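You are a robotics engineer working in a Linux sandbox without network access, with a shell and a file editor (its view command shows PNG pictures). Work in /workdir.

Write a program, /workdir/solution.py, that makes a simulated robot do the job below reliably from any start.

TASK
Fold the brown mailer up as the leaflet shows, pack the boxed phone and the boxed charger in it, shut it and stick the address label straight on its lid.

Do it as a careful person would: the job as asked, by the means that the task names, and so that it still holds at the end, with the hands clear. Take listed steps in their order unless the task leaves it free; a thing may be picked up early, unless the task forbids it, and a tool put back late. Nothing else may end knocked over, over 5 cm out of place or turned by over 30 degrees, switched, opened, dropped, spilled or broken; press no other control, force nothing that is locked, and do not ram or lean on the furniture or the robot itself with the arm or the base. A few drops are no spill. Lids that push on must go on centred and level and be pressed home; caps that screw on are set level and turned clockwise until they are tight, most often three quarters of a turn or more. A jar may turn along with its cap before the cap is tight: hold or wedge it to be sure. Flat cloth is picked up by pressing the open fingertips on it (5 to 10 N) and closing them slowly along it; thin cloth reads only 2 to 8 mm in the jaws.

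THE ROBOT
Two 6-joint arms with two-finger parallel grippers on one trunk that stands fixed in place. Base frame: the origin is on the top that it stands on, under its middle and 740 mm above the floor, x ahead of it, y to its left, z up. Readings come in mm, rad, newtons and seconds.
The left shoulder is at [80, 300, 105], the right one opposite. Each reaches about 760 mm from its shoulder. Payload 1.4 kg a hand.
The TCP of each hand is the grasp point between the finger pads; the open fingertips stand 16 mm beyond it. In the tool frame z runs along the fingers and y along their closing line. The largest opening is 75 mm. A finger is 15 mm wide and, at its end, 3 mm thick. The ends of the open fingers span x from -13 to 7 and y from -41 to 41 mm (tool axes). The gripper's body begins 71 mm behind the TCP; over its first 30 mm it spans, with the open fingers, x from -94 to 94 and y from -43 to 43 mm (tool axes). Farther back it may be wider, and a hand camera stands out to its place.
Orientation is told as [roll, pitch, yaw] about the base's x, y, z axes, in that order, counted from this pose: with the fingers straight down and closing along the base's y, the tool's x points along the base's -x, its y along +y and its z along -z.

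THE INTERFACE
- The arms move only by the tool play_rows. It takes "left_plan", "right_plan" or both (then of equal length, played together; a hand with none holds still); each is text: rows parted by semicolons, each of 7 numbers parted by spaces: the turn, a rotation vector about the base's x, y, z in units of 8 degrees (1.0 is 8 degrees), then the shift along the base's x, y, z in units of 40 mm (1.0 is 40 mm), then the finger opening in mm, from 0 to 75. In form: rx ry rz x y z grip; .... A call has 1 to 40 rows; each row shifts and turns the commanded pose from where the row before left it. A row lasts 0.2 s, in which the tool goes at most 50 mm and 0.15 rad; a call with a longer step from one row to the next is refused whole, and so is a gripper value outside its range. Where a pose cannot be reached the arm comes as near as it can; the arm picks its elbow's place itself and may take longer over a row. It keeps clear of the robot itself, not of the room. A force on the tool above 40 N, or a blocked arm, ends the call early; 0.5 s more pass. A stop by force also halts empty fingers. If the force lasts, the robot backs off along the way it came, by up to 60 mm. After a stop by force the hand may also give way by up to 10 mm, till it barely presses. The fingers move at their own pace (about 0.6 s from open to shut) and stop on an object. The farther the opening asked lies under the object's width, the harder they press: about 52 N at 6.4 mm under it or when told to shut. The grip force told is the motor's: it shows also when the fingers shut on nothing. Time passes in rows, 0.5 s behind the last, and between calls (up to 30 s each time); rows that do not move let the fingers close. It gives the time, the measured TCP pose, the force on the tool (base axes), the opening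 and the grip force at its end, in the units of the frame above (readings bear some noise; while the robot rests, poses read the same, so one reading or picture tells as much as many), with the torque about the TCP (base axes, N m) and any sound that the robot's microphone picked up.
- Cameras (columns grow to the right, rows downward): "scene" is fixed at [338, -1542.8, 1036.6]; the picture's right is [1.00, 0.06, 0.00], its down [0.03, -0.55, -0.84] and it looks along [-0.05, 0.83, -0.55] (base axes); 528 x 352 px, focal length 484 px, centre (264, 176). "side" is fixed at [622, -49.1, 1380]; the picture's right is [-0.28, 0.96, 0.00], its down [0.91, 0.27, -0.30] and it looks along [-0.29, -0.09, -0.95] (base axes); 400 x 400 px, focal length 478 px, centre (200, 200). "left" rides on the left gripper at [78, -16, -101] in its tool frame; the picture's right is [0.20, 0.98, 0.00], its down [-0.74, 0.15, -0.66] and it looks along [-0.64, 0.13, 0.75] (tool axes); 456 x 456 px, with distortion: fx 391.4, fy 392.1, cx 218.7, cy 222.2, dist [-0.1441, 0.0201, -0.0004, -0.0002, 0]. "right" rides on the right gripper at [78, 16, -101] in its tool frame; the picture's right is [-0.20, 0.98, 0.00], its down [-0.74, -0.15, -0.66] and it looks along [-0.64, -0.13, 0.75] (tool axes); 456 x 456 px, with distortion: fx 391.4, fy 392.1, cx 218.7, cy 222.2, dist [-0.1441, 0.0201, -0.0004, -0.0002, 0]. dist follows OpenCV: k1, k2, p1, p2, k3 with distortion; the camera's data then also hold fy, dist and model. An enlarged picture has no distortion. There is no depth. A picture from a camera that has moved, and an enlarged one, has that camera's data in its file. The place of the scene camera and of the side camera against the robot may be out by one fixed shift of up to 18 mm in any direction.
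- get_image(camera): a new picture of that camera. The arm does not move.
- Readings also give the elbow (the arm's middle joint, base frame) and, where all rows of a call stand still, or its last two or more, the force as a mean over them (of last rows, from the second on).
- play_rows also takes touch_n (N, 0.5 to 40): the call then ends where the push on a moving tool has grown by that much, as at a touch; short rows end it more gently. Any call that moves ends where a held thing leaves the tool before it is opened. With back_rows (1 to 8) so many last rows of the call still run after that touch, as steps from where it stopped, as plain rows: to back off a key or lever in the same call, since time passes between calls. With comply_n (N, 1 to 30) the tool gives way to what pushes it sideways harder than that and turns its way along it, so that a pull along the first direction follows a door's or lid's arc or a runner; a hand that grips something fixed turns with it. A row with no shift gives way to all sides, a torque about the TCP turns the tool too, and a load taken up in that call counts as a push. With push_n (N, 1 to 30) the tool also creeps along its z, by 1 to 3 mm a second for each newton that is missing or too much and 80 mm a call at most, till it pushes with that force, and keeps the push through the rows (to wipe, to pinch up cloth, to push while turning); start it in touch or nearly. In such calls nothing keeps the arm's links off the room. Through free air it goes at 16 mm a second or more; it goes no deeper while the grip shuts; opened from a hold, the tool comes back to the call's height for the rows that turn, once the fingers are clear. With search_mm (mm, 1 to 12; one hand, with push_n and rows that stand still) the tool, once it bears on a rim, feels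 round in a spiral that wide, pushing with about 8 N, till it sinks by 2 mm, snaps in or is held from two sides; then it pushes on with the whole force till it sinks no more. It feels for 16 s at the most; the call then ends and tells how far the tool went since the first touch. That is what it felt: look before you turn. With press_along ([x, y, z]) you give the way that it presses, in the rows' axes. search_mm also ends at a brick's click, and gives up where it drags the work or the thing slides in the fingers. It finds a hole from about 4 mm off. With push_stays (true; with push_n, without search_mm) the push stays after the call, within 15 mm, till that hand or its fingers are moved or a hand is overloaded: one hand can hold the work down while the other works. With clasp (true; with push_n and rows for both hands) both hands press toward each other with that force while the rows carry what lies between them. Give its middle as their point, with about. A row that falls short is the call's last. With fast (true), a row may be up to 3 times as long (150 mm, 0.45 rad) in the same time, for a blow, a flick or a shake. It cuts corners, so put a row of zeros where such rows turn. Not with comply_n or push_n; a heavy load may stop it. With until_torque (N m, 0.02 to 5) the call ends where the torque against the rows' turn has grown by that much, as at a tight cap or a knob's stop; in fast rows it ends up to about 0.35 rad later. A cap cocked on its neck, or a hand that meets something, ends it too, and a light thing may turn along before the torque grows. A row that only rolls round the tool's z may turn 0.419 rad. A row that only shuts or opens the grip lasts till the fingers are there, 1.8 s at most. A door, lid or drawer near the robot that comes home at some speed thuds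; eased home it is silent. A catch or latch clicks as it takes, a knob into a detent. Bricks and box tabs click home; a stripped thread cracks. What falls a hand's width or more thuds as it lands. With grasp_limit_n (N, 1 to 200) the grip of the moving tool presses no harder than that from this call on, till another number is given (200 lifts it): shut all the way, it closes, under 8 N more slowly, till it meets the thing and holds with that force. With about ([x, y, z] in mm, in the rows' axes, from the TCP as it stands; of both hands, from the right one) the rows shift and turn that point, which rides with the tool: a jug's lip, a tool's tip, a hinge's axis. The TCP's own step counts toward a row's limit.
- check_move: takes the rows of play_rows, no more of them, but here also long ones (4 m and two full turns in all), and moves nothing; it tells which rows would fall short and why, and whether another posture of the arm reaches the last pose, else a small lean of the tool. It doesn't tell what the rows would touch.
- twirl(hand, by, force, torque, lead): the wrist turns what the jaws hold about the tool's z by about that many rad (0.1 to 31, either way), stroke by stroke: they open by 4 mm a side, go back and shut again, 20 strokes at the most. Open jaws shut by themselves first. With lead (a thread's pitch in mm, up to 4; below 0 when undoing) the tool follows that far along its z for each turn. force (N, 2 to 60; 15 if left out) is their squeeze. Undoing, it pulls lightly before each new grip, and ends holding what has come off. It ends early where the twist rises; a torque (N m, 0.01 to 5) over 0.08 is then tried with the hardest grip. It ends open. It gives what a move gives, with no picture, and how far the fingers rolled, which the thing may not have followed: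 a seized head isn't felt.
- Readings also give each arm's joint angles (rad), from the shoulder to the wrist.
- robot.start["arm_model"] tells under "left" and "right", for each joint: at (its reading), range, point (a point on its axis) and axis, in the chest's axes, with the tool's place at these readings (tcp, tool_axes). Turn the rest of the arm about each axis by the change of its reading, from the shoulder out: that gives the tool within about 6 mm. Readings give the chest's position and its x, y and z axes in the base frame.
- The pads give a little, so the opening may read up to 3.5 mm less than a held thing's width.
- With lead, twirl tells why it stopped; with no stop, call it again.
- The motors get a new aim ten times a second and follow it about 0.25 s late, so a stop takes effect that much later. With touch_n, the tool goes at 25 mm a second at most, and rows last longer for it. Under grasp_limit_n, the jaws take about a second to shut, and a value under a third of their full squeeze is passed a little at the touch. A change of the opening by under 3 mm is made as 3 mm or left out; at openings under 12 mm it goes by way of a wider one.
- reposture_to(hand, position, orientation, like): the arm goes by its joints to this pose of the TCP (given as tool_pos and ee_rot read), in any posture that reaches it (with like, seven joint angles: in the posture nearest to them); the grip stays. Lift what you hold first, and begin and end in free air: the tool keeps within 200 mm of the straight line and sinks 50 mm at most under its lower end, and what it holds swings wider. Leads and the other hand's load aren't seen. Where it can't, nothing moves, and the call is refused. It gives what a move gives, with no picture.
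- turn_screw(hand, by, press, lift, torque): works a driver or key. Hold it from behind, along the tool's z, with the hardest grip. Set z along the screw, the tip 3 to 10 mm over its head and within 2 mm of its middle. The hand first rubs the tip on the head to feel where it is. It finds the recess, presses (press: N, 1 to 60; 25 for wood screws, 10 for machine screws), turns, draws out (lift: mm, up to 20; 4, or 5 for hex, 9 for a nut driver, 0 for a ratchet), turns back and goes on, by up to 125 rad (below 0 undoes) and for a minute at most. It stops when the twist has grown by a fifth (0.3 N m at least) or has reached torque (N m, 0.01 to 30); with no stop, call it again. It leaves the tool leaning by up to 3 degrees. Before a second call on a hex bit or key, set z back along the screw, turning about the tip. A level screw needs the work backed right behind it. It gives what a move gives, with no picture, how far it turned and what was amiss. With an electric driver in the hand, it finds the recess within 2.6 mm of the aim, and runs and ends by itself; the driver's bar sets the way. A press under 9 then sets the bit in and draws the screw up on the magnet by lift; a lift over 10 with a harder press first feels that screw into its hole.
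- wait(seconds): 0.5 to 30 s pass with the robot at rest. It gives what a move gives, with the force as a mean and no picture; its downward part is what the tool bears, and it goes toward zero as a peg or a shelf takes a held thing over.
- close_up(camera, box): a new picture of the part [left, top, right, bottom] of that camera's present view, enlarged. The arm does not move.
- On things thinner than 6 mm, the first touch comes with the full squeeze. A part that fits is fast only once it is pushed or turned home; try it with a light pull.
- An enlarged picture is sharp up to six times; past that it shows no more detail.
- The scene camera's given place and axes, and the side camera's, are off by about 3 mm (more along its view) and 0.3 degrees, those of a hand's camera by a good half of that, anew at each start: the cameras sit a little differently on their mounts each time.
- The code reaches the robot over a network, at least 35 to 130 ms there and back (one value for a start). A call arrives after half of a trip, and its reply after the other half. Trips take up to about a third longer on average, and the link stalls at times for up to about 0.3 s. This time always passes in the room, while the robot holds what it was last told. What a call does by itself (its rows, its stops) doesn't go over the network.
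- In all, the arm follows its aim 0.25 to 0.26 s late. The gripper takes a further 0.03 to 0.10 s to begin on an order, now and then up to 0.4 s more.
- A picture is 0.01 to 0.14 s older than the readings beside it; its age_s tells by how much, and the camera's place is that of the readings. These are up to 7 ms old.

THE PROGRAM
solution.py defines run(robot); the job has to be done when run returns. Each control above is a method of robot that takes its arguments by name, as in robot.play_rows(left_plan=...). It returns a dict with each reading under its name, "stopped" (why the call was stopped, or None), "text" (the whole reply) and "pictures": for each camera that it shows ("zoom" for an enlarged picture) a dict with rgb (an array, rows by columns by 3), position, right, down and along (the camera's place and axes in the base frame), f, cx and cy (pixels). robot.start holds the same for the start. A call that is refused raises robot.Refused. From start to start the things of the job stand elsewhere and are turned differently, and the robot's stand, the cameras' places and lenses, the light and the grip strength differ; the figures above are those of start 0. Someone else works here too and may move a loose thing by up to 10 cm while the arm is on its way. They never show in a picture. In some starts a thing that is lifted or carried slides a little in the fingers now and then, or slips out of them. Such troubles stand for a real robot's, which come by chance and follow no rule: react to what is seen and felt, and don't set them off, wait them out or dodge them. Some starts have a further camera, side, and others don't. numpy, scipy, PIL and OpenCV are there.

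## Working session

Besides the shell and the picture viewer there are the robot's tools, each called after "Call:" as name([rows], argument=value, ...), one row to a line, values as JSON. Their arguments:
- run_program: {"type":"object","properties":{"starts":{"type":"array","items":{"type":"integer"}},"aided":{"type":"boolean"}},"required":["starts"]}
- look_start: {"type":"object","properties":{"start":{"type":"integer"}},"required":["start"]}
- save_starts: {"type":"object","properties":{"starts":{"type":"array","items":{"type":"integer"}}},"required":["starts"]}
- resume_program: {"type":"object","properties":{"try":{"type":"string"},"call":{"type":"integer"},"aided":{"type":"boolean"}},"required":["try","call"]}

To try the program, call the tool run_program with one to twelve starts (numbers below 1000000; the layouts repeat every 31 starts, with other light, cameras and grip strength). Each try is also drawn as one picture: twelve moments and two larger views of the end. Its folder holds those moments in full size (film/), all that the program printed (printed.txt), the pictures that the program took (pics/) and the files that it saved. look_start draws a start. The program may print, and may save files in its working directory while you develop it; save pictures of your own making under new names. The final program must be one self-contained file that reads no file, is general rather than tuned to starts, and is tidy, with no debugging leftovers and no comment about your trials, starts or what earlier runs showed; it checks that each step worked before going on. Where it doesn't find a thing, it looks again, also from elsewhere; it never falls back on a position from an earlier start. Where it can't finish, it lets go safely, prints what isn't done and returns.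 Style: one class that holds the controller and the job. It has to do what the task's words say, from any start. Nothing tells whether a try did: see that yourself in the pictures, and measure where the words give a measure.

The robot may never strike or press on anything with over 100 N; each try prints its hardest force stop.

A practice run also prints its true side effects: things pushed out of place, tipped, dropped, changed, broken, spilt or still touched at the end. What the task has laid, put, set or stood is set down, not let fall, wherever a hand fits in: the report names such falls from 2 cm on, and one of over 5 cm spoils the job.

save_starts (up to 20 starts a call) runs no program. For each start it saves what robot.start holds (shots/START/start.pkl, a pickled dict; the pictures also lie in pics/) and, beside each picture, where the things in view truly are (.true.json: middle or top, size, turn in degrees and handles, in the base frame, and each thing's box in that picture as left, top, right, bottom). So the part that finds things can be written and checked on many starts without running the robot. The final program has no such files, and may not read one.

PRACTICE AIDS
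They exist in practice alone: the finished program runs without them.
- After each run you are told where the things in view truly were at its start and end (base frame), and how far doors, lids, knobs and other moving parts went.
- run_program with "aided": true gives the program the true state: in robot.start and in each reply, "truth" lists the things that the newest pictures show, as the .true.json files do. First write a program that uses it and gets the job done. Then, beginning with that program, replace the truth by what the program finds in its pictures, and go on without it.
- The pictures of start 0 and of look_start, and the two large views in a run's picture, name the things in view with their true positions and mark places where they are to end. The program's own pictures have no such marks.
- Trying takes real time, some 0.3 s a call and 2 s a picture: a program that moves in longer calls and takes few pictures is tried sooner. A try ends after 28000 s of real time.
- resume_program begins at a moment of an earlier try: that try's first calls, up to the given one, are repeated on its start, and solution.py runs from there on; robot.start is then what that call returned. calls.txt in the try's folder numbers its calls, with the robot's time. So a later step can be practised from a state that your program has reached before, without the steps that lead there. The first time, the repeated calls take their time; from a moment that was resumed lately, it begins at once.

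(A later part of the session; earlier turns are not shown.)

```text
truly, parts that move: brown mailer left front ear turns from 90 (shut) to 0 (open) degrees: -0 at the start, -0 to -0 on the way, -0 at the end; brown mailer left wall top turns from 90 (shut) to 0 (open) degrees: 0 at the start, 0 to 0 on the way, 0 at the end; brown mailer left outer wall turns from 90 (shut) to 0 (open) degrees: 0 at the start, 0 to 0 on the way, 0 at the end; brown mailer left inner wall turns from 90 (shut) to 0 (open) degrees: 0 at the start, 0 to 0 on the way, 0 at the end; brown mailer left back ear turns from 90 (shut) to 0 (open) degrees: 0 at the start, 0 to 0 on the way, 0 at the end; brown mailer front wall turns from 90 (shut) to 0 (open) degrees: 0 at the start, 0 to 0 on the way, 0 at the end; brown mailer back wall turns from 90 (shut) to 0 (open) degrees: -0 at the start, -0 to -0 on the way, -0 at the end; brown mailer left lid wing turns from 90 (shut) to 0 (open) degrees: 0 at the start, 0 to 0 on the way, 0 at the end

start 6: the program ran to its end; ended at 121 s after 59 calls; force stops 0; side effects: none; picture: runs/060_start6/film.png
truly, at the start (base frame, mm): brown mailer middle [233.0, 133.0, 2.0], turned 103.0 degrees; boxed phone middle [258.0, -230.0, 9.0], turned -36.0 degrees; brown mailer inside top [229.0, 132.0, 3.0], turned 103.0 degrees; boxed charger middle [147.0, -195.0, 10.0], turned -91.0 degrees; address label middle [250.0, 514.0, 75.0], turned 77.0 degrees; brown mailer right front ear middle [296.0, 286.0, 2.0], turned to -0.0 degrees (shut 90.0, open 0.0); brown mailer front wall middle [328.0, 155.0, 2.0], turned to 0.0 degrees (shut 90.0, open 0.0); brown mailer right outer wall middle [201.0, 269.0, 2.0], turned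 to 0.0 degrees (shut 90.0, open 0.0); brown mailer right wall top middle [193.0, 303.0, 2.0], turned to 0.0 degrees (shut 90.0, open 0.0); brown mailer right inner wall middle [185.0, 336.0, 2.0], turned to 0.0 degrees (shut 90.0, open 0.0); brown mailer left inner wall middle [280.0, -71.0, 2.0], turned to 0.0 degrees (shut 90.0, open 0.0); brown mailer left front ear middle [357.0, 23.0, 2.0], turned to -0.0 degrees (shut 90.0, open 0.0); label feeder middle [213.0, 522.0, 38.0], turned 77.0 degrees; brown mailer left wall top middle [272.0, -38.0, 2.0], turned to 0.0 degrees (shut 90.0, open 0.0); brown mailer right back ear middle [108.0, 242.0, 2.0], turned to 0.0 degrees (shut 90.0, open 0.0); brown mailer back wall middle [137.0, 110.0, 2.0], turned to -0.0 degrees (shut 90.0, open 0.0)
truly, at the end (base frame, mm): brown mailer middle [232.0, 126.0, 2.0], turned 103.0 degrees; boxed phone middle [258.0, -230.0, 9.0], turned -36.0 degrees; brown mailer inside top [228.0, 125.0, 3.0], turned 103.0 degrees; boxed charger middle [147.0, -195.0, 10.0], turned -91.0 degrees; address label middle [250.0, 514.0, 75.0], turned 77.0 degrees; brown mailer back wall middle [136.0, 105.0, 2.0], turned to 0.0 degrees (shut 90.0, open 0.0); brown mailer front wall middle [327.0, 148.0, 2.0], turned to 0.1 degrees (shut 90.0, open 0.0); brown mailer left outer wall middle [263.0, -10.0, 2.0], turned to -0.0 degrees (shut 90.0, open 0.0); brown mailer left back ear middle [167.0, -27.0, 2.0], turned to 0.0 degrees (shut 90.0, open 0.0); brown mailer left wall top middle [270.0, -44.0, 2.0], turned to 0.0 degrees (shut 90.0, open 0.0); brown mailer right outer wall middle [201.0, 263.0, 2.0], turned to -0.0 degrees (shut 90.0, open 0.0); brown mailer left front ear middle [356.0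, 16.0, 2.0], turned to -0.0 degrees (shut 90.0, open 0.0); brown mailer right back ear middle [108.0, 236.0, 2.0], turned to 0.0 degrees (shut 90.0, open 0.0); brown mailer lid middle [42.0, 83.0, 2.0], turned to -0.0 degrees (shut 90.0, open 0.0); brown mailer left inner wall middle [278.0, -78.0, 2.0], turned to 0.0 degrees (shut 90.0, open 0.0); brown mailer right front ear middle [296.0, 279.0, 2.0], turned to 0.0 degrees (shut 90.0, open 0.0)
truly, parts that move: brown mailer right front ear turns from 90 (shut) to 0 (open) degrees: -0 at the start, -0 to -0 on the way, 0 at the end; brown mailer front wall turns from 90 (shut) to 0 (open) degrees: 0 at the start, 0 to 0.1 on the way, 0.1 at the end; brown mailer right outer wall turns from 90 (shut) to 0 (open) degrees: 0 at the start, 0 to 0.2 on the way, -0 at the end; brown mailer right wall top turns from 90 (shut) to 0 (open) degrees: 0 at the start, 0 to 0 on the way, 0 at the end; brown mailer right inner wall turns from 90 (shut) to 0 (open) degrees: 0 at the start, 0 to 0 on the way, 0 at the end; brown mailer left inner wall turns from 90 (shut) to 0 (open) degrees: 0 at the start, 0 to 0 on the way, 0 at the end; brown mailer left front ear turns from 90 (shut) to 0 (open) degrees: -0 at the start, -0 to -0 on the way, -0 at the end; brown mailer left wall top turns from 90 (shut) to 0 (open) degrees: 0 at the start, 0 to 0 on the way, 0 at the end

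start 7: the program ran to its end; ended at 14 s after 6 calls; force stops 0; side effects: none; picture: runs/060_start7/film.png
truly, at the start (base frame, mm): brown mailer middle [248.0, -196.0, 2.0], turned 55.0 degrees; boxed phone middle [311.0, -659.0, 9.0], turned -6.0 degrees; brown mailer inside top [245.0, -194.0, 3.0], turned 55.0 degrees; boxed charger middle [163.0, -582.0, 10.0], turned -59.0 degrees; address label middle [286.0, 155.0, 75.0], turned 90.0 degrees; brown mailer front wall middle [329.0, -252.0, 2.0], turned to 0.0 degrees (shut 90.0, open 0.0); brown mailer right front ear middle [404.0, -140.0, 2.0], turned to -0.0 degrees (shut 90.0, open 0.0); brown mailer left front ear middle [251.0, -362.0, 2.0], turned to -0.0 degrees (shut 90.0, open 0.0); label feeder middle [248.0, 155.0, 38.0], turned 90.0 degrees; brown mailer right outer wall middle [328.0, -81.0, 2.0], turned to 0.0 degrees (shut 90.0, open 0.0); brown mailer left outer wall middle [169.0, -311.0, 2.0], turned to 0.0 degrees (shut 90.0, open 0.0); brown mailer right wall top middle [348.0, -52.0, 2.0], turned to 0.0 degrees (shut 90.0, open 0.0); brown mailer left wall top middle [149.0, -340.0, 2.0], turned to 0.0 degrees (shut 90.0, open 0.0); brown mailer right inner wall middle [367.0, -24.0, 2.0], turned to 0.0 degrees (shut 90.0, open 0.0); brown mailer left inner wall middle [129.0, -368.0, 2.0], turned to 0.0 degrees (shut 90.0, open 0.0); brown mailer back wall middle [167.0, -140.0, 2.0], turned to -0.0 degrees (shut 90.0, open 0.0)
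truly, at the end (base frame, mm): brown mailer middle [248.0, -196.0, 2.0], turned 55.0 degrees; boxed phone middle [311.0, -659.0, 9.0], turned -6.0 degrees; brown mailer inside top [245.0, -194.0, 3.0], turned 55.0 degrees; boxed charger middle [163.0, -582.0, 10.0], turned -59.0 degrees; address label middle [286.0, 155.0, 75.0], turned 90.0 degrees; label feeder middle [248.0, 155.0, 38.0], turned 90.0 degrees; brown mailer right lid wing middle [155.0, 14.0, 2.0], turned to 0.0 degrees (shut 90.0, open 0.0); brown mailer right back ear middle [245.0, -30.0, 2.0], turned to 0.0 degrees (shut 90.0, open 0.0); brown mailer right inner wall middle [367.0, -24.0, 2.0], turned to 0.0 degrees (shut 90.0, open 0.0); brown mailer right wall top middle [348.0, -52.0, 2.0], turned to 0.0 degrees (shut 90.0, open 0.0); brown mailer right outer wall middle [328.0, -81.0, 2.0], turned to 0.0 degrees (shut 90.0, open 0.0); brown mailer left front ear middle [251.0, -362.0, 2.0], turned to -0.0 degrees (shut 90.0, open 0.0); brown mailer left inner wall middle [129.0, -368.0, 2.0], turned to 0.0 degrees (shut 90.0, open 0.0); brown mailer left wall top middle [149.0, -340.0, 2.0], turned to 0.0 degrees (shut 90.0, open 0.0); brown mailer lid middle [88.0, -86.0, 2.0], turned to 0.0 degrees (shut 90.0, open 0.0); brown mailer left outer wall middle [169.0, -311.0, 2.0], turned to 0.0 degrees (shut 90.0, open 0.0)
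truly, parts that move: brown mailer front wall turns from 90 (shut) to 0 (open) degrees: 0 at the start, 0 to 0 on the way, 0 at the end; brown mailer right front ear turns from 90 (shut) to 0 (open) degrees: -0 at the start, -0 to -0 on the way, -0 at the end; brown mailer left front ear turns from 90 (shut) to 0 (open) degrees: -0 at the start, -0 to -0 on the way, -0 at the end; brown mailer right outer wall turns from 90 (shut) to 0 (open) degrees: 0 at the start, 0 to 0 on the way, 0 at the end; brown mailer left outer wall turns from 90 (shut) to 0 (open) degrees: 0 at the start, 0 to 0 on the way, 0 at the end; brown mailer right wall top turns from 90 (shut) to 0 (open) degrees: 0 at the start, 0 to 0 on the way, 0 at the end; brown mailer left wall top turns from 90 (shut) to 0 (open) degrees: 0 at the start, 0 to 0 on the way, 0 at the end; brown mailer right inner wall turns from 90 (shut) to 0 (open) degrees: 0 at the start, 0 to 0 on the way, 0 at the end

start 13: the program ran to its end; ended at 120 s after 60 calls; force stops 0; side effects: none; picture: runs/060_start13/film.png
truly, at the start (base frame, mm): brown mailer middle [262.0, 17.0, 2.0], turned 92.0 degrees; boxed phone middle [286.0, -343.0, 9.0], turned -174.0 degrees; brown mailer inside top [258.0, 16.0, 3.0], turned 92.0 degrees; boxed charger middle [173.0, -410.0, 10.0], turned 87.0 degrees; address label middle [367.0, 341.0, 75.0], turned 83.0 degrees; label feeder middle [330.0, 346.0, 38.0], turned 83.0 degrees; brown mailer right front ear middle [354.0, 155.0, 2.0], turned to -0.0 degrees (shut 90.0, open 0.0); brown mailer right inner wall middle [254.0, 226.0, 2.0], turned to 0.0 degrees (shut 90.0, open 0.0); brown mailer left inner wall middle [270.0, -193.0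, 2.0], turned to 0.0 degrees (shut 90.0, open 0.0); brown mailer right wall top middle [255.0, 191.0, 2.0], turned to 0.0 degrees (shut 90.0, open 0.0); brown mailer left front ear middle [364.0, -115.0, 2.0], turned to -0.0 degrees (shut 90.0, open 0.0); brown mailer left wall top middle [268.0, -158.0, 2.0], turned to 0.0 degrees (shut 90.0, open 0.0); brown mailer right outer wall middle [257.0, 156.0, 2.0], turned to 0.0 degrees (shut 90.0, open 0.0); brown mailer left outer wall middle [267.0, -123.0, 2.0], turned to 0.0 degrees (shut 90.0, open 0.0); brown mailer front wall middle [360.0, 20.0, 2.0], turned to 0.0 degrees (shut 90.0, open 0.0); brown mailer right back ear middle [160.0, 148.0, 2.0], turned to 0.0 degrees (shut 90.0, open 0.0)
truly, at the end (base frame, mm): brown mailer middle [261.0, 9.0, 2.0], turned 92.0 degrees; boxed phone middle [286.0, -343.0, 9.0], turned -174.0 degrees; brown mailer inside top [257.0, 9.0, 3.0], turned 92.0 degrees; boxed charger middle [173.0, -410.0, 10.0], turned 87.0 degrees; address label middle [367.0, 341.0, 75.0], turned 83.0 degrees; brown mailer back wall middle [163.0, 6.0, 2.0], turned to 0.0 degrees (shut 90.0, open 0.0); brown mailer front wall middle [359.0, 12.0, 2.0], turned to 0.1 degrees (shut 90.0, open 0.0); brown mailer left outer wall middle [266.0, -131.0, 2.0], turned to 0.1 degrees (shut 90.0, open 0.0); brown mailer left back ear middle [169.0, -129.0, 2.0], turned to 0.0 degrees (shut 90.0, open 0.0); brown mailer left wall top middle [267.0, -166.0, 2.0], turned to -0.0 degrees (shut 90.0, open 0.0); brown mailer left front ear middle [362.0, -122.0, 2.0], turned to 0.0 degrees (shut 90.0, open 0.0); brown mailer right outer wall middle [256.0, 149.0, 2.0], turned to 0.1 degrees (shut 90.0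, open 0.0); brown mailer left inner wall middle [268.0, -200.0, 2.0], turned to -0.0 degrees (shut 90.0, open 0.0); brown mailer right back ear middle [160.0, 141.0, 2.0], turned to 0.1 degrees (shut 90.0, open 0.0); brown mailer lid middle [67.0, 2.0, 2.0], turned to -0.0 degrees (shut 90.0, open 0.0); brown mailer right front ear middle [353.0, 147.0, 2.0], turned to 0.0 degrees (shut 90.0, open 0.0)
truly, parts that move: brown mailer right front ear turns from 90 (shut) to 0 (open) degrees: -0 at the start, -0 to -0 on the way, 0 at the end; brown mailer right inner wall turns from 90 (shut) to 0 (open) degrees: 0 at the start, 0 to 0 on the way, 0 at the end; brown mailer left inner wall turns from 90 (shut) to 0 (open) degrees: 0 at the start, 0 to 0 on the way, -0 at the end; brown mailer right wall top turns from 90 (shut) to 0 (open) degrees: 0 at the start, 0 to 0 on the way, 0 at the end; brown mailer left front ear turns from 90 (shut) to 0 (open) degrees: -0 at the start, -0 to -0 on the way, 0 at the end; brown mailer left wall top turns from 90 (shut) to 0 (open) degrees: 0 at the start, 0 to 0 on the way, -0 at the end; brown mailer right outer wall turns from 90 (shut) to 0 (open) degrees: 0 at the start, 0 to 0.3 on the way, 0.1 at the end; brown mailer left outer wall turns from 90 (shut) to 0 (open) degrees: 0 at the start, 0 to 0.1 on the way, 0.1 at the end

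start 15: the program ran to its end; ended at 16 s after 7 calls; force stops 0; side effects: none; picture: runs/060_start15/film.png
truly, at the start (base frame, mm): brown mailer middle [223.0, -184.0, 2.0], turned 80.0 degrees; boxed phone middle [272.0, -572.0, 9.0], turned 122.0 degrees; brown mailer inside top [219.0, -183.0, 3.0], turned 80.0 degrees; boxed charger middle [114.0, -630.0, 10.0], turned 125.0 degrees; address label middle [252.0, 181.0, 75.0], turned 99.0 degrees; brown mailer left front ear middle [295.0, -333.0, 2.0], turned to -0.0 degrees (shut 90.0, open 0.0); brown mailer front wall middle [320.0, -201.0, 2.0], turned to 0.0 degrees (shut 90.0, open 0.0); label feeder middle [215.0, 175.0, 38.0], turned 99.0 degrees; brown mailer left outer wall middle [198.0, -321.0, 2.0], turned to 0.0 degrees (shut 90.0, open 0.0); brown mailer left wall top middle [192.0, -356.0, 2.0], turned to 0.0 degrees (shut 90.0, open 0.0); brown mailer left inner wall middle [186.0, -389.0, 2.0], turned to 0.0 degrees (shut 90.0, open 0.0); brown mailer right front ear middle [343.0, -68.0, 2.0], turned to -0.0 degrees (shut 90.0, open 0.0); brown mailer right outer wall middle [248.0, -46.0, 2.0], turned to 0.0 degrees (shut 90.0, open 0.0); brown mailer left back ear middle [104.0, -299.0, 2.0], turned to 0.0 degrees (shut 90.0, open 0.0); brown mailer back wall middle [127.0, -166.0, 2.0], turned to -0.0 degrees (shut 90.0, open 0.0); brown mailer right inner wall middle [261.0, 22.0, 2.0], turned to 0.0 degrees (shut 90.0, open 0.0)
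truly, at the end (base frame, mm): brown mailer middle [223.0, -184.0, 2.0], turned 80.0 degrees; boxed phone middle [272.0, -572.0, 9.0], turned 122.0 degrees; brown mailer inside top [219.0, -183.0, 3.0], turned 80.0 degrees; boxed charger middle [114.0, -630.0, 10.0], turned 125.0 degrees; address label middle [252.0, 181.0, 75.0], turned 99.0 degrees; label feeder middle [215.0, 175.0, 38.0], turned 99.0 degrees; brown mailer right inner wall middle [261.0, 22.0, 2.0], turned to 0.0 degrees (shut 90.0, open 0.0); brown mailer right wall top middle [254.0, -11.0, 2.0], turned to 0.0 degrees (shut 90.0, open 0.0); brown mailer right back ear middle [152.0, -34.0, 2.0], turned to 0.0 degrees (shut 90.0, open 0.0); brown mailer right outer wall middle [248.0, -46.0, 2.0], turned to 0.0 degrees (shut 90.0, open 0.0); brown mailer right lid wing middle [52.0, -30.0, 2.0], turned to 0.0 degrees (shut 90.0, open 0.0); brown mailer right front ear middle [343.0, -68.0, 2.0], turned to -0.0 degrees (shut 90.0, open 0.0); orange t-shirt middle [-171.0, -644.0, 53.0], its own corners (two of the hem, then the upper outer ends) [[-263.0, -616.0, 2.0], [-217.0, -633.0, 1.0], [-261.0, -707.0, 15.0], [-249.0, -689.0, 5.0]], the middle of its top edge [-149.0, -644.0, 94.0], 11% lying open; brown mailer left inner wall middle [186.0, -389.0, 2.0], turned to 0.0 degrees (shut 90.0, open 0.0); brown mailer left wall top middle [192.0, -356.0, 2.0], turned to 0.0 degrees (shut 90.0, open 0.0); folded orange t-shirt middle [140.0, -936.0, 29.0], turned 91.0 degrees
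truly, parts that move: brown mailer left front ear turns from 90 (shut) to 0 (open) degrees: -0 at the start, -0 to -0 on the way, -0 at the end; brown mailer front wall turns from 90 (shut) to 0 (open) degrees: 0 at the start, 0 to 0 on the way, 0 at the end; brown mailer left outer wall turns from 90 (shut) to 0 (open) degrees: 0 at the start, 0 to 0 on the way, 0 at the end; brown mailer left wall top turns from 90 (shut) to 0 (open) degrees: 0 at the start, 0 to 0 on the way, 0 at the end; brown mailer left inner wall turns from 90 (shut) to 0 (open) degrees: 0 at the start, 0 to 0 on the way, 0 at the end; brown mailer right front ear turns from 90 (shut) to 0 (open) degrees: -0 at the start, -0 to -0 on the way, -0 at the end; brown mailer right outer wall turns from 90 (shut) to 0 (open) degrees: 0 at the start, 0 to 0 on the way, 0 at the end; brown mailer left back ear turns from 90 (shut) to 0 (open) degrees: 0 at the start, 0 to 0 on the way, 0 at the end

start 19: the program ran to its end; ended at 118 s after 55 calls; force stops 0; side effects: none; picture: runs/060_start19/film.png
truly, at the start (base frame, mm): brown mailer middle [256.0, -159.0, 2.0], turned 66.0 degrees; boxed phone middle [310.0, -454.0, 9.0], turned -15.0 degrees; brown mailer inside top [252.0, -157.0, 3.0], turned 66.0 degrees; boxed charger middle [158.0, -498.0, 10.0], turned 69.0 degrees; address label middle [257.0, 256.0, 75.0], turned 88.0 degrees; brown mailer left front ear middle [290.0, -321.0, 2.0], turned to -0.0 degrees (shut 90.0, open 0.0); brown mailer front wall middle [345.0, -198.0, 2.0], turned to 0.0 degrees (shut 90.0, open 0.0); label feeder middle [219.0, 258.0, 38.0], turned 88.0 degrees; brown mailer left outer wall middle [199.0, -287.0, 2.0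], turned to 0.0 degrees (shut 90.0, open 0.0); brown mailer left wall top middle [185.0, -319.0, 2.0], turned to 0.0 degrees (shut 90.0, open 0.0); brown mailer right front ear middle [398.0, -75.0, 2.0], turned to -0.0 degrees (shut 90.0, open 0.0); brown mailer left inner wall middle [171.0, -350.0, 2.0], turned to 0.0 degrees (shut 90.0, open 0.0); brown mailer right inner wall middle [340.0, 32.0, 2.0], turned to 0.0 degrees (shut 90.0, open 0.0); brown mailer right outer wall middle [312.0, -31.0, 2.0], turned to 0.0 degrees (shut 90.0, open 0.0); brown mailer left back ear middle [113.0, -243.0, 2.0], turned to 0.0 degrees (shut 90.0, open 0.0); brown mailer back wall middle [166.0, -119.0, 2.0], turned to -0.0 degrees (shut 90.0, open 0.0)
truly, at the end (base frame, mm): brown mailer middle [254.0, -156.0, 2.0], turned 66.0 degrees; boxed phone middle [310.0, -454.0, 9.0], turned -15.0 degrees; brown mailer inside top [250.0, -155.0, 3.0], turned 66.0 degrees; boxed charger middle [158.0, -498.0, 10.0], turned 69.0 degrees; address label middle [257.0, 256.0, 75.0], turned 88.0 degrees; brown mailer back wall middle [164.0, -117.0, 2.0], turned to 0.0 degrees (shut 90.0, open 0.0); brown mailer right outer wall middle [310.0, -28.0, 2.0], turned to 0.2 degrees (shut 90.0, open 0.0); brown mailer front wall middle [343.0, -196.0, 2.0], turned to 0.1 degrees (shut 90.0, open 0.0); brown mailer right back ear middle [219.0, 6.0, 2.0], turned to 0.2 degrees (shut 90.0, open 0.0); brown mailer right wall top middle [324.0, 4.0, 2.0], turned to -0.0 degrees (shut 90.0, open 0.0); brown mailer right front ear middle [396.0, -72.0, 2.0], turned to 0.0 degrees (shut 90.0, open 0.0); brown mailer left outer wall middle [198.0, -285.0, 2.0], turned to -0.0 degrees (shut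 90.0, open 0.0); brown mailer lid middle [76.0, -79.0, 2.0], turned to -0.0 degrees (shut 90.0, open 0.0); brown mailer left back ear middle [111.0, -241.0, 2.0], turned to 0.2 degrees (shut 90.0, open 0.0); brown mailer right inner wall middle [337.0, 35.0, 2.0], turned to -0.0 degrees (shut 90.0, open 0.0); brown mailer right lid wing middle [122.0, 33.0, 2.0], turned to 0.1 degrees (shut 90.0, open 0.0)
truly, parts that move: brown mailer left front ear turns from 90 (shut) to 0 (open) degrees: -0 at the start, -0 to -0 on the way, 0 at the end; brown mailer front wall turns from 90 (shut) to 0 (open) degrees: 0 at the start, 0 to 0.1 on the way, 0.1 at the end; brown mailer left outer wall turns from 90 (shut) to 0 (open) degrees: 0 at the start, 0 to 0.3 on the way, -0 at the end; brown mailer left wall top turns from 90 (shut) to 0 (open) degrees: 0 at the start, 0 to 0 on the way, 0 at the end; brown mailer right front ear turns from 90 (shut) to 0 (open) degrees: -0 at the start, -0 to -0 on the way, 0 at the end; brown mailer left inner wall turns from 90 (shut) to 0 (open) degrees: 0 at the start, 0 to 0 on the way, 0 at the end; brown mailer right inner wall turns from 90 (shut) to 0 (open) degrees: 0 at the start, 0 to 0 on the way, -0 at the end; brown mailer right outer wall turns from 90 (shut) to 0 (open) degrees: 0 at the start, 0 to 0.2 on the way, 0.2 at the end

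start 21: the program ran to its end; ended at 121 s after 56 calls; force stops 0; side effects: none; picture: runs/060_start21/film.png
truly, at the start (base frame, mm): brown mailer middle [249.0, 18.0, 2.0], turned 117.0 degrees; boxed phone middle [289.0, -396.0, 9.0], turned -22.0 degrees; brown mailer inside top [245.0, 16.0, 3.0], turned 117.0 degrees; boxed charger middle [171.0, -386.0, 10.0], turned -81.0 degrees; address label middle [326.0, 293.0, 75.0], turned 87.0 degrees; label feeder middle [288.0, 295.0, 38.0], turned 87.0 degrees; brown mailer left inner wall middle [342.0, -169.0, 2.0], turned to 0.0 degrees (shut 90.0, open 0.0); brown mailer right front ear middle [275.0, 182.0, 2.0], turned to -0.0 degrees (shut 90.0, open 0.0); brown mailer left wall top middle [327.0, -138.0, 2.0], turned to 0.0 degrees (shut 90.0, open 0.0); brown mailer left outer wall middle [312.0, -107.0, 2.0], turned to 0.0 degrees (shut 90.0, open 0.0); brown mailer left back ear middle [223.0, -146.0, 2.0], turned to 0.0 degrees (shut 90.0, open 0.0); brown mailer left front ear middle [396.0, -59.0, 2.0], turned to -0.0 degrees (shut 90.0, open 0.0); brown mailer front wall middle [337.0, 62.0, 2.0], turned to 0.0 degrees (shut 90.0, open 0.0); brown mailer right wall top middle [171.0, 175.0, 2.0], turned to 0.0 degrees (shut 90.0, open 0.0); brown mailer right inner wall middle [156.0, 205.0, 2.0], turned to 0.0 degrees (shut 90.0, open 0.0); brown mailer right outer wall middle [187.0, 143.0, 2.0], turned to 0.0 degrees (shut 90.0, open 0.0)
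truly, at the end (base frame, mm): brown mailer middle [248.0, 7.0, 2.0], turned 116.0 degrees; boxed phone middle [289.0, -396.0, 9.0], turned -22.0 degrees; brown mailer inside top [244.0, 5.0, 3.0], turned 116.0 degrees; boxed charger middle [171.0, -386.0, 10.0], turned -81.0 degrees; address label middle [326.0, 293.0, 75.0], turned 87.0 degrees; brown mailer back wall middle [160.0, -36.0, 2.0], turned to 0.0 degrees (shut 90.0, open 0.0); brown mailer front wall middle [336.0, 50.0, 2.0], turned to 0.1 degrees (shut 90.0, open 0.0); brown mailer left outer wall middle [309.0, -119.0, 2.0], turned to 0.0 degrees (shut 90.0, open 0.0); brown mailer left back ear middle [220.0, -157.0, 2.0], turned to 0.0 degrees (shut 90.0, open 0.0); brown mailer right outer wall middle [186.0, 132.0, 2.0], turned to 0.0 degrees (shut 90.0, open 0.0); brown mailer left wall top middle [325.0, -150.0, 2.0], turned to 0.0 degrees (shut 90.0, open 0.0); brown mailer right back ear middle [102.0, 85.0, 2.0], turned to 0.0 degrees (shut 90.0, open 0.0); brown mailer lid middle [73.0, -79.0, 2.0], turned to -0.0 degrees (shut 90.0, open 0.0); brown mailer left front ear middle [394.0, -72.0, 2.0], turned to 0.0 degrees (shut 90.0, open 0.0); brown mailer right wall top middle [171.0, 164.0, 2.0], turned to 0.0 degrees (shut 90.0, open 0.0); brown mailer right front ear middle [275.0, 170.0, 2.0], turned to 0.0 degrees (shut 90.0, open 0.0)
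truly, parts that move: brown mailer left inner wall turns from 90 (shut) to 0 (open) degrees: 0 at the start, 0 to 0 on the way, -0 at the end; brown mailer right front ear turns from 90 (shut) to 0 (open) degrees: -0 at the start, -0 to -0 on the way, 0 at the end; brown mailer left wall top turns from 90 (shut) to 0 (open) degrees: 0 at the start, 0 to 0 on the way, 0 at the end; brown mailer left outer wall turns from 90 (shut) to 0 (open) degrees: 0 at the start, 0 to 0.2 on the way, 0 at the end; brown mailer left back ear turns from 90 (shut) to 0 (open) degrees: 0 at the start, 0 to 0 on the way, 0 at the end; brown mailer left front ear turns from 90 (shut) to 0 (open) degrees: -0 at the start, -0 to -0 on the way, 0 at the end; brown mailer front wall turns from 90 (shut) to 0 (open) degrees: 0 at the start, 0 to 0.1 on the way, 0.1 at the end; brown mailer right wall top turns from 90 (shut) to 0 (open) degrees: 0 at the start, 0 to 0 on the way, 0 at the end

start 24: the program ran to its end; ended at 14 s after 5 calls; force stops 0; side effects: none; picture: runs/060_start24/film.png
truly, at the start (base frame, mm): brown mailer middle [281.0, -220.0, 2.0], turned 115.0 degrees; boxed phone middle [295.0, -641.0, 9.0], turned 75.0 degrees; brown mailer inside top [277.0, -221.0, 3.0], turned 115.0 degrees; boxed charger middle [185.0, -605.0, 10.0], turned 65.0 degrees; address label middle [243.0, 87.0, 75.0], turned 80.0 degrees; brown mailer left front ear middle [426.0, -300.0, 2.0], turned to -0.0 degrees (shut 90.0, open 0.0); brown mailer left outer wall middle [341.0, -346.0, 2.0], turned to 0.0 degrees (shut 90.0, open 0.0); brown mailer left wall top middle [356.0, -378.0, 2.0], turned to 0.0 degrees (shut 90.0, open 0.0); brown mailer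 left inner wall middle [370.0, -409.0, 2.0], turned to 0.0 degrees (shut 90.0, open 0.0); brown mailer front wall middle [369.0, -178.0, 2.0], turned to 0.0 degrees (shut 90.0, open 0.0); brown mailer left back ear middle [251.0, -383.0, 2.0], turned to 0.0 degrees (shut 90.0, open 0.0); brown mailer back wall middle [192.0, -262.0, 2.0], turned to -0.0 degrees (shut 90.0, open 0.0); brown mailer right front ear middle [311.0, -56.0, 2.0], turned to -0.0 degrees (shut 90.0, open 0.0); brown mailer left lid wing middle [155.0, -412.0, 2.0], turned to 0.0 degrees (shut 90.0, open 0.0); label feeder middle [206.0, 93.0, 38.0], turned 80.0 degrees; brown mailer right outer wall middle [221.0, -93.0, 2.0], turned to 0.0 degrees (shut 90.0, open 0.0)
truly, at the end (base frame, mm): brown mailer middle [281.0, -220.0, 2.0], turned 115.0 degrees; boxed phone middle [295.0, -641.0, 9.0], turned 75.0 degrees; brown mailer inside top [277.0, -221.0, 3.0], turned 115.0 degrees; boxed charger middle [185.0, -605.0, 10.0], turned 65.0 degrees; address label middle [243.0, 87.0, 75.0], turned 80.0 degrees; label feeder middle [206.0, 93.0, 38.0], turned 80.0 degrees; orange t-shirt middle [-121.0, -644.0, 53.0], its own corners (two of the hem, then the upper outer ends) [[-213.0, -616.0, 2.0], [-167.0, -633.0, 1.0], [-211.0, -707.0, 15.0], [-199.0, -689.0, 5.0]], the middle of its top edge [-99.0, -644.0, 94.0], 11% lying open; brown mailer right inner wall middle [191.0, -30.0, 2.0], turned to 0.0 degrees (shut 90.0, open 0.0); brown mailer right front ear middle [311.0, -56.0, 2.0], turned to -0.0 degrees (shut 90.0, open 0.0); brown mailer right wall top middle [206.0, -62.0, 2.0], turned to 0.0 degrees (shut 90.0, open 0.0); brown mailer right outer wall middle [221.0, -93.0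, 2.0], turned to 0.0 degrees (shut 90.0, open 0.0); brown mailer left lid wing middle [155.0, -412.0, 2.0], turned to 0.0 degrees (shut 90.0, open 0.0); brown mailer tuck flap middle [21.0, -342.0, 2.0], turned to -0.0 degrees (shut 90.0, open 0.0); brown mailer right back ear middle [136.0, -139.0, 2.0], turned to 0.0 degrees (shut 90.0, open 0.0); blue cloth middle [-56.0, 159.0, 20.0], its own corners [[-74.0, 271.0, 1.0], [-44.0, 167.0, 1.0], [-3.0, 94.0, 7.0], [-119.0, 179.0, 2.0]], 21% lying open; brown mailer left back ear middle [251.0, -383.0, 2.0], turned to 0.0 degrees (shut 90.0, open 0.0)
truly, parts that move: brown mailer left front ear turns from 90 (shut) to 0 (open) degrees: -0 at the start, -0 to -0 on the way, -0 at the end; brown mailer left outer wall turns from 90 (shut) to 0 (open) degrees: 0 at the start, 0 to 0 on the way, 0 at the end; brown mailer left wall top turns from 90 (shut) to 0 (open) degrees: 0 at the start, 0 to 0 on the way, 0 at the end; brown mailer left inner wall turns from 90 (shut) to 0 (open) degrees: 0 at the start, 0 to 0 on the way, 0 at the end; brown mailer front wall turns from 90 (shut) to 0 (open) degrees: 0 at the start, 0 to 0 on the way, 0 at the end; brown mailer left back ear turns from 90 (shut) to 0 (open) degrees: 0 at the start, 0 to 0 on the way, 0 at the end; brown mailer back wall turns from 90 (shut) to 0 (open) degrees: -0 at the start, -0 to -0 on the way, -0 at the end; brown mailer right front ear turns from 90 (shut) to 0 (open) degrees: -0 at the start, -0 to -0 on the way, -0 at the end

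start 27: the program ran to its end; ended at 114 s after 57 calls; force stops 0; side effects: none; picture: runs/060_start27/film.png
truly, at the start (base frame, mm): brown mailer middle [271.0, -250.0, 2.0], turned 60.0 degrees; boxed phone middle [275.0, -595.0, 9.0], turned 94.0 degrees; brown mailer inside top [268.0, -248.0, 3.0], turned 60.0 degrees; boxed charger middle [164.0, -541.0, 10.0], turned 96.0 degrees; address label middle [354.0, 88.0, 75.0], turned 89.0 degrees; brown mailer front wall middle [357.0, -298.0, 2.0], turned to 0.0 degrees (shut 90.0, open 0.0); brown mailer right front ear middle [422.0, -180.0, 2.0], turned to -0.0 degrees (shut 90.0, open 0.0); brown mailer left front ear middle [289.0, -415.0, 2.0], turned to -0.0 degrees (shut 90.0, open 0.0); brown mailer right outer wall middle [340.0, -128.0, 2.0], turned to 0.0 degrees (shut 90.0, open 0.0); brown mailer right wall top middle [358.0, -97.0, 2.0], turned to 0.0 degrees (shut 90.0, open 0.0); label feeder middle [316.0, 89.0, 38.0], turned 89.0 degrees; brown mailer left outer wall middle [202.0, -371.0, 2.0], turned to 0.0 degrees (shut 90.0, open 0.0); brown mailer right inner wall middle [374.0, -67.0, 2.0], turned to 0.0 degrees (shut 90.0, open 0.0); brown mailer back wall middle [186.0, -201.0, 2.0], turned to -0.0 degrees (shut 90.0, open 0.0); brown mailer left wall top middle [185.0, -402.0, 2.0], turned to 0.0 degrees (shut 90.0, open 0.0); brown mailer right back ear middle [254.0, -85.0, 2.0], turned to 0.0 degrees (shut 90.0, open 0.0)
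truly, at the end (base frame, mm): brown mailer middle [267.0, -242.0, 2.0], turned 61.0 degrees; boxed phone middle [275.0, -595.0, 9.0], turned 94.0 degrees; brown mailer inside top [264.0, -240.0, 3.0], turned 61.0 degrees; boxed charger middle [164.0, -541.0, 10.0], turned 96.0 degrees; address label middle [354.0, 88.0, 75.0], turned 89.0 degrees; brown mailer back wall middle [181.0, -194.0, 2.0], turned to 0.0 degrees (shut 90.0, open 0.0); brown mailer right outer wall middle [335.0, -119.0, 2.0], turned to 0.1 degrees (shut 90.0, open 0.0); brown mailer right back ear middle [248.0, -77.0, 2.0], turned to 0.1 degrees (shut 90.0, open 0.0); brown mailer front wall middle [353.0, -289.0, 2.0], turned to 0.2 degrees (shut 90.0, open 0.0); brown mailer right wall top middle [352.0, -88.0, 2.0], turned to -0.0 degrees (shut 90.0, open 0.0); brown mailer right lid wing middle [154.0, -41.0, 2.0], turned to 0.0 degrees (shut 90.0, open 0.0); brown mailer lid middle [97.0, -148.0, 2.0], turned to -0.1 degrees (shut 90.0, open 0.0); brown mailer left outer wall middle [200.0, -364.0, 2.0], turned to 0.1 degrees (shut 90.0, open 0.0); brown mailer right front ear middle [417.0, -170.0, 2.0], turned to 0.1 degrees (shut 90.0, open 0.0); brown mailer left back ear middle [118.0, -313.0, 2.0], turned to 0.0 degrees (shut 90.0, open 0.0); brown mailer right inner wall middle [368.0, -58.0, 2.0], turned to -0.0 degrees (shut 90.0, open 0.0)
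truly, parts that move: brown mailer front wall turns from 90 (shut) to 0 (open) degrees: 0 at the start, 0 to 0.2 on the way, 0.2 at the end; brown mailer right front ear turns from 90 (shut) to 0 (open) degrees: -0 at the start, -0 to 0.1 on the way, 0.1 at the end; brown mailer left front ear turns from 90 (shut) to 0 (open) degrees: -0 at the start, -0 to -0 on the way, 0 at the end; brown mailer right outer wall turns from 90 (shut) to 0 (open) degrees: 0 at the start, 0 to 0.1 on the way, 0.1 at the end; brown mailer right wall top turns from 90 (shut) to 0 (open) degrees: 0 at the start, 0 to 0 on the way, -0 at the end; brown mailer left outer wall turns from 90 (shut) to 0 (open) degrees: 0 at the start, 0 to 0.8 on the way, 0.1 at the end; brown mailer right inner wall turns from 90 (shut) to 0 (open) degrees: 0 at the start, 0 to 0 on the way, -0 at the end; brown mailer back wall turns from 90 (shut) to 0 (open) degrees: -0 at the start, -0 to 0.1 on the way, 0 at the end

start 28: the program ran to its end; ended at 154 s after 61 calls; force stops 1, the hardest at 40 N; side effects: none; picture: runs/060_start28/film.png
truly, at the start (base frame, mm): brown mailer middle [249.0, -290.0, 2.0], turned 87.0 degrees; boxed phone middle [315.0, -657.0, 9.0], turned -119.0 degrees; brown mailer inside top [245.0, -290.0, 3.0], turned 87.0 degrees; boxed charger middle [142.0, -611.0, 10.0], turned -59.0 degrees; address label middle [332.0, 119.0, 75.0], turned 114.0 degrees; brown mailer front wall middle [346.0, -296.0, 2.0], turned to 0.0 degrees (shut 90.0, open 0.0); brown mailer right front ear middle [353.0, -161.0, 2.0], turned to -0.0 degrees (shut 90.0, open 0.0); brown mailer left front ear middle [337.0, -431.0, 2.0], turned to -0.0 degrees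 (shut 90.0, open 0.0); brown mailer right outer wall middle [257.0, -151.0, 2.0], turned to 0.0 degrees (shut 90.0, open 0.0); label feeder middle [297.0, 103.0, 38.0], turned 114.0 degrees; brown mailer left outer wall middle [241.0, -430.0, 2.0], turned to 0.0 degrees (shut 90.0, open 0.0); brown mailer right wall top middle [259.0, -116.0, 2.0], turned to 0.0 degrees (shut 90.0, open 0.0); brown mailer left wall top middle [239.0, -465.0, 2.0], turned to 0.0 degrees (shut 90.0, open 0.0); brown mailer back wall middle [151.0, -285.0, 2.0], turned to -0.0 degrees (shut 90.0, open 0.0); brown mailer right inner wall middle [261.0, -81.0, 2.0], turned to 0.0 degrees (shut 90.0, open 0.0); brown mailer left inner wall middle [237.0, -499.0, 2.0], turned to 0.0 degrees (shut 90.0, open 0.0)
truly, at the end (base frame, mm): brown mailer middle [245.0, -265.0, 2.0], turned 88.0 degrees; boxed phone middle [315.0, -657.0, 9.0], turned -119.0 degrees; brown mailer inside top [241.0, -265.0, 3.0], turned 88.0 degrees; boxed charger middle [142.0, -611.0, 10.0], turned -59.0 degrees; address label middle [332.0, 119.0, 75.0], turned 114.0 degrees; brown mailer back wall middle [147.0, -262.0, 2.0], turned to 0.1 degrees (shut 90.0, open 0.0); brown mailer front wall middle [343.0, -269.0, 2.0], turned to 0.1 degrees (shut 90.0, open 0.0); brown mailer right outer wall middle [250.0, -125.0, 2.0], turned to 0.7 degrees (shut 90.0, open 0.0); brown mailer left outer wall middle [240.0, -405.0, 2.0], turned to 0.2 degrees (shut 90.0, open 0.0); brown mailer right back ear middle [153.0, -127.0, 2.0], turned to 0.0 degrees (shut 90.0, open 0.0); brown mailer left back ear middle [143.0, -396.0, 2.0], turned to 0.0 degrees (shut 90.0, open 0.0); brown mailer lid middle [51.0, -258.0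, 2.0], turned to -0.1 degrees (shut 90.0, open 0.0); brown mailer right wall top middle [251.0, -90.0, 2.0], turned to -0.0 degrees (shut 90.0, open 0.0); brown mailer left wall top middle [239.0, -440.0, 2.0], turned to -0.1 degrees (shut 90.0, open 0.0); brown mailer right front ear middle [347.0, -134.0, 2.0], turned to 0.0 degrees (shut 90.0, open 0.0); brown mailer left front ear middle [337.0, -403.0, 2.0], turned to 0.1 degrees (shut 90.0, open 0.0)
truly, parts that move: brown mailer front wall turns from 90 (shut) to 0 (open) degrees: 0 at the start, 0 to 0.1 on the way, 0.1 at the end; brown mailer right front ear turns from 90 (shut) to 0 (open) degrees: -0 at the start, -0 to -0 on the way, 0 at the end; brown mailer left front ear turns from 90 (shut) to 0 (open) degrees: -0 at the start, -0 to 0.1 on the way, 0.1 at the end; brown mailer right outer wall turns from 90 (shut) to 0 (open) degrees: 0 at the start, 0 to 0.8 on the way, 0.7 at the end; brown mailer left outer wall turns from 90 (shut) to 0 (open) degrees: 0 at the start, 0 to 0.2 on the way, 0.2 at the end; brown mailer right wall top turns from 90 (shut) to 0 (open) degrees: 0 at the start, 0 to 0 on the way, -0 at the end; brown mailer left wall top turns from 90 (shut) to 0 (open) degrees: 0 at the start, -0.1 to 0 on the way, -0.1 at the end; brown mailer back wall turns from 90 (shut) to 0 (open) degrees: -0 at the start, -0 to 0.1 on the way, 0.1 at the end
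```

```bash
cd /workdir; for d in $(ls -d runs/* | tail -12); do echo "== $d"; cat $d/log.txt | cut -c1-220; done
```

```text
== runs/060_start0
  T#37 76s survey [ 233. -131.  -20.] err [-0.2 -2.7 -0.2] 
edge 413.6 phone [-4.4  0.1  0.1] charger [-1.2 -2.7 -0.9] label [ 2.  -3.5 -0.6] [-0.3 -0.2 -1.6  0.1 -0.8  1.5] [-0.2 -0.7 -0.6 -0.2  1.2 -3.1]
drag 8 tip0 3.3 [-4.9 20.7  1. ] [-1. 14.  0.] [-0.4 -6.2 10.1]
drag 16 tip0 2.3 [  5.2 -18.7   2.3] [  5. -15.   0.] [-1.1  8.5 18. ]
drag 26 tip0 0.7 [1.1 6.5 4.1] [-2.  5.  0.] [ 5.9 -8.5 25.6]
end #55 118s real 150 cpu 22
== runs/060_start1
   >> #5 13s the left forearm leant on something, up to 22 N | stopped in row 33 (left hand): the arm was blocked
Traceback (most recent call last):
  File "solution.py", line 929, in run
    try: exp(c)
         ~~~^^^
  File "solution.py", line 933, in exp
    c.survey(); c.angles('survey'); c.log('edge',round(c.edge,1),c.errors(),*c.joint_offset.values())
    ~~~~~~~~^^
  File "solution.py", line 858, in survey
    self.travel(hand, viewpoint, 0)
    ~~~~~~~~~~~^^^^^^^^^^^^^^^^^^^^
  File "solution.py", line 575, in travel
    require(self.move(hand, *path, grip=grip, step=45), f'the {hand} arm was stopped on its way')
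    ~~~~~~~^^^^^^^^^^^^^^^^^^^^^^^^^^^^^^^^^^^^^^^^^^^^^^^^^^^^^^^^^^^^^^^^^^^^^^^^^^^^^^^^^^^^^^
  File "solution.py", line 242, in require
    raise RuntimeError(failure)
RuntimeError: the left arm was stopped on its way

end #5 13s real 14 cpu 1
== runs/060_start13
  T#41 75s survey [262.  17.   2.] err [2.5 0.9 0.1] 
edge 415.8 phone [1.3 2.3 0.6] charger [3.8 3.3 0. ] label [ 3.  -0.2 -1.6] [ 0.2 -0.1 -1.  -0.3  1.8 -1. ] [-0.3 -0.8 -0.8 -0.7 -0.6  2.4]
drag 8 tip0 -1.0 [ -5.3 -19.1   0. ] [ -4. -14.   0.] [0.6 4.9 9.6]
drag 16 tip0 -1.9 [ 4.8 15.2  1.9] [ 4. 11.  0.] [-2.  -8.2 17.3]
drag 26 tip0 -3.9 [-0.8 -5.7  2.3] [-1. -5.  0.] [ 4.6  7.4 26.1]
end #60 120s real 152 cpu 20
== runs/060_start15
   >> #7 16s the left forearm leant on something, up to 114 N | stopped in row 11 (left hand): the arm was blocked (forearm on something outside)
Traceback (most recent call last):
  File "solution.py", line 929, in run
    try: exp(c)
         ~~~^^^
  File "solution.py", line 933, in exp
    c.survey(); c.angles('survey'); c.log('edge',round(c.edge,1),c.errors(),*c.joint_offset.values())
    ~~~~~~~~^^
  File "solution.py", line 858, in survey
    self.travel(hand, viewpoint, 0)
    ~~~~~~~~~~~^^^^^^^^^^^^^^^^^^^^
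  File "solution.py", line 575, in travel
    require(self.move(hand, *path, grip=grip, step=45), f'the {hand} arm was stopped on its way')
    ~~~~~~~^^^^^^^^^^^^^^^^^^^^^^^^^^^^^^^^^^^^^^^^^^^^^^^^^^^^^^^^^^^^^^^^^^^^^^^^^^^^^^^^^^^^^^
  File "solution.py", line 242, in require
    raise RuntimeError(failure)
RuntimeError: the left arm was stopped on its way

end #7 16s real 14 cpu 2
== runs/060_start19
  T#35 73s survey [ 256. -159.  -24.] err [-0.   1.5 -0.2] 
edge 414.5 phone [-0.4  1.1 -0.1] charger [ 1.   7.2 -1.2] label [ 2.9  0.8 -0.7] [-0.2 -0.9 -0.4 -0.2 -1.  -1.1] [ 0.2 -0.2 -1.2 -0.3  0.3 -0.6]
drag 8 tip0 2.3 [-6.9 24.1  0.7] [-5. 15.  0.] [-0.3 -5.4 10.2]
drag 16 tip0 1.7 [  4.2 -19.9   2.1] [  5. -16.   0.] [-0.3  8.6 18.2]
drag 26 tip0 0.2 [1.2 6.3 4.3] [-2.  4.  0.] [ 6.1 -9.  25.5]
end #55 117s real 146 cpu 21
== runs/060_start21
  T#38 77s survey [249.  18.  27.] err [ 8.  -2.8 -1. ] 
edge 421.1 phone [ 5.2 -1.8 -0.6] charger [ 7.9  3.9 -2. ] label [10.2 -4.4 -1. ] [ 0.4 -0.8 -0.9 -2.8  0.1  2.4] [-1.1 -1.1 -0.3 -1.  -0.5  1.9]
drag 8 tip0 2.0 [ -5.1 -16.9   0.4] [ -3. -12.   0.] [ 0.8  4.6 10.3]
drag 16 tip0 0.8 [ 5.  13.3  1.8] [3. 8. 0.] [-1.7 -8.4 16.8]
drag 26 tip0 -0.8 [-0.8 -6.   3.1] [-1. -7.  0.] [ 4.9  6.9 25.3]
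end #56 120s real 141 cpu 20
== runs/060_start24
   >> #5 14s the left forearm leant on something, up to 29 N | stopped in row 34 (left hand): the arm was blocked (forearm on something outside)
Traceback (most recent call last):
  File "solution.py", line 929, in run
    try: exp(c)
         ~~~^^^
  File "solution.py", line 933, in exp
    c.survey(); c.angles('survey'); c.log('edge',round(c.edge,1),c.errors(),*c.joint_offset.values())
    ~~~~~~~~^^
  File "solution.py", line 858, in survey
    self.travel(hand, viewpoint, 0)
    ~~~~~~~~~~~^^^^^^^^^^^^^^^^^^^^
  File "solution.py", line 575, in travel
    require(self.move(hand, *path, grip=grip, step=45), f'the {hand} arm was stopped on its way')
    ~~~~~~~^^^^^^^^^^^^^^^^^^^^^^^^^^^^^^^^^^^^^^^^^^^^^^^^^^^^^^^^^^^^^^^^^^^^^^^^^^^^^^^^^^^^^^
  File "solution.py", line 242, in require
    raise RuntimeError(failure)
RuntimeError: the left arm was stopped on its way

end #5 14s real 14 cpu 2
== runs/060_start27
  T#39 69s survey [ 271. -250.  -30.] err [ 4.5 -1.3  0.2] 
edge 418.6 phone [ 1.4 -0.   0.3] charger [ 6.4  0.2 -1.5] label [ 4.6 -2.8  0.7] [-0.4 -0.5 -0.8 -1.1 -1.1  0.8] [-0.4 -0.7 -0.6 -1.5 -0.9 -4.1]
drag 8 tip0 1.3 [-4.4 28.3  1.3] [-3. 21.  0.] [-0.7 -5.5  8.7]
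drag 16 tip0 1.0 [  2.7 -25.3   2.3] [  2. -21.   0.] [ 1.1  7.3 14.6]
drag 26 tip0 -1.1 [-1.2  9.4  3.6] [-3.  8.  0.] [  5.2 -10.6  27.8]
end #57 114s real 152 cpu 21
== runs/060_start28
  T#42 112s survey [ 249. -290.   -3.] err [ 7.1  1.2 -0.1] 
edge 420.7 phone [8.3 4.2 0.5] charger [10.9  1.4  1.1] label [ 3.7 -0.6  0.6] [-0.9 -0.3 -1.7  0.7  0.2  1.4] [-0.5  0.1 -1.5 -1.2 -1.7 -0.5]
drag 8 tip0 2.5 [-2.2 30.5  1.6] [-3. 22.  0.] [-0.2 -4.4  8.6]
   >> #53 145s right hand out of reach, approached as far as the arm can: row 4 (row 4: the arm would meet the robot's body; short by 1.0 mm and 0.0 rad)
drag 16 tip0 2.9 [ 0.5 -3.2  1.3] [ 0. -1.  0.] [ 2.8  8.8 19. ]
   >> #59 153s stopped in row 12 (right hand): the force on the tool passed its limit at 40 N
drag 26 tip0 0.3 [2.7 6.4 7. ] [-1.  4.  0.] [ 1.  -1.3 11.6]
end #61 154s real 196 cpu 33
== runs/060_start3
   >> #7 15s the left forearm leant on something, up to 26 N | stopped in row 34 (left hand): the arm was blocked (forearm on something outside)
Traceback (most recent call last):
  File "solution.py", line 929, in run
    try: exp(c)
         ~~~^^^
  File "solution.py", line 933, in exp
    c.survey(); c.angles('survey'); c.log('edge',round(c.edge,1),c.errors(),*c.joint_offset.values())
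    ~~~~~~~~^^
  File "solution.py", line 858, in survey
    self.travel(hand, viewpoint, 0)
    ~~~~~~~~~~~^^^^^^^^^^^^^^^^^^^^
  File "solution.py", line 575, in travel
    require(self.move(hand, *path, grip=grip, step=45), f'the {hand} arm was stopped on its way')
    ~~~~~~~^^^^^^^^^^^^^^^^^^^^^^^^^^^^^^^^^^^^^^^^^^^^^^^^^^^^^^^^^^^^^^^^^^^^^^^^^^^^^^^^^^^^^^
  File "solution.py", line 242, in require
    raise RuntimeError(failure)
RuntimeError: the left arm was stopped on its way

end #7 15s real 15 cpu 2
== runs/060_start6
  T#39 77s survey [233. 133.  13.] err [ 3.3 -7.2 -0.7] 
edge 368.7 phone [-2.3 -6.7 -0.6] charger [ 3.4 -3.6 -2.5] label [  8.5 -10.4   0.1] [ 1.7 -0.8 -0.8 -2.7  0.1  3.2] [-1.9 -0.8 -0.3  1.8  0.3  1.5]
drag 8 tip0 2.0 [ -5.9 -21.8   0.8] [ -4. -15.   0.] [-0.4  5.   7.5]
drag 16 tip0 1.7 [ 6.3 18.7  2.4] [ 5. 14.  0.] [ 0.1 -8.4 15.9]
drag 26 tip0 -0.2 [ 0.7 -6.2  4.3] [-2. -6.  0.] [ 6.7  7.8 25.4]
end #59 120s real 132 cpu 19
== runs/060_start7
   >> #6 14s the left forearm leant on something, up to 93 N | stopped in row 12 (left hand): the arm was blocked (forearm on something outside)
Traceback (most recent call last):
  File "solution.py", line 929, in run
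    try: exp(c)
         ~~~^^^
  File "solution.py", line 933, in exp
    c.survey(); c.angles('survey'); c.log('edge',round(c.edge,1),c.errors(),*c.joint_offset.values())
    ~~~~~~~~^^
  File "solution.py", line 858, in survey
    self.travel(hand, viewpoint, 0)
    ~~~~~~~~~~~^^^^^^^^^^^^^^^^^^^^
  File "solution.py", line 575, in travel
    require(self.move(hand, *path, grip=grip, step=45), f'the {hand} arm was stopped on its way')
    ~~~~~~~^^^^^^^^^^^^^^^^^^^^^^^^^^^^^^^^^^^^^^^^^^^^^^^^^^^^^^^^^^^^^^^^^^^^^^^^^^^^^^^^^^^^^^
  File "solution.py", line 242, in require
    raise RuntimeError(failure)
RuntimeError: the left arm was stopped on its way

end #6 14s real 16 cpu 2
```

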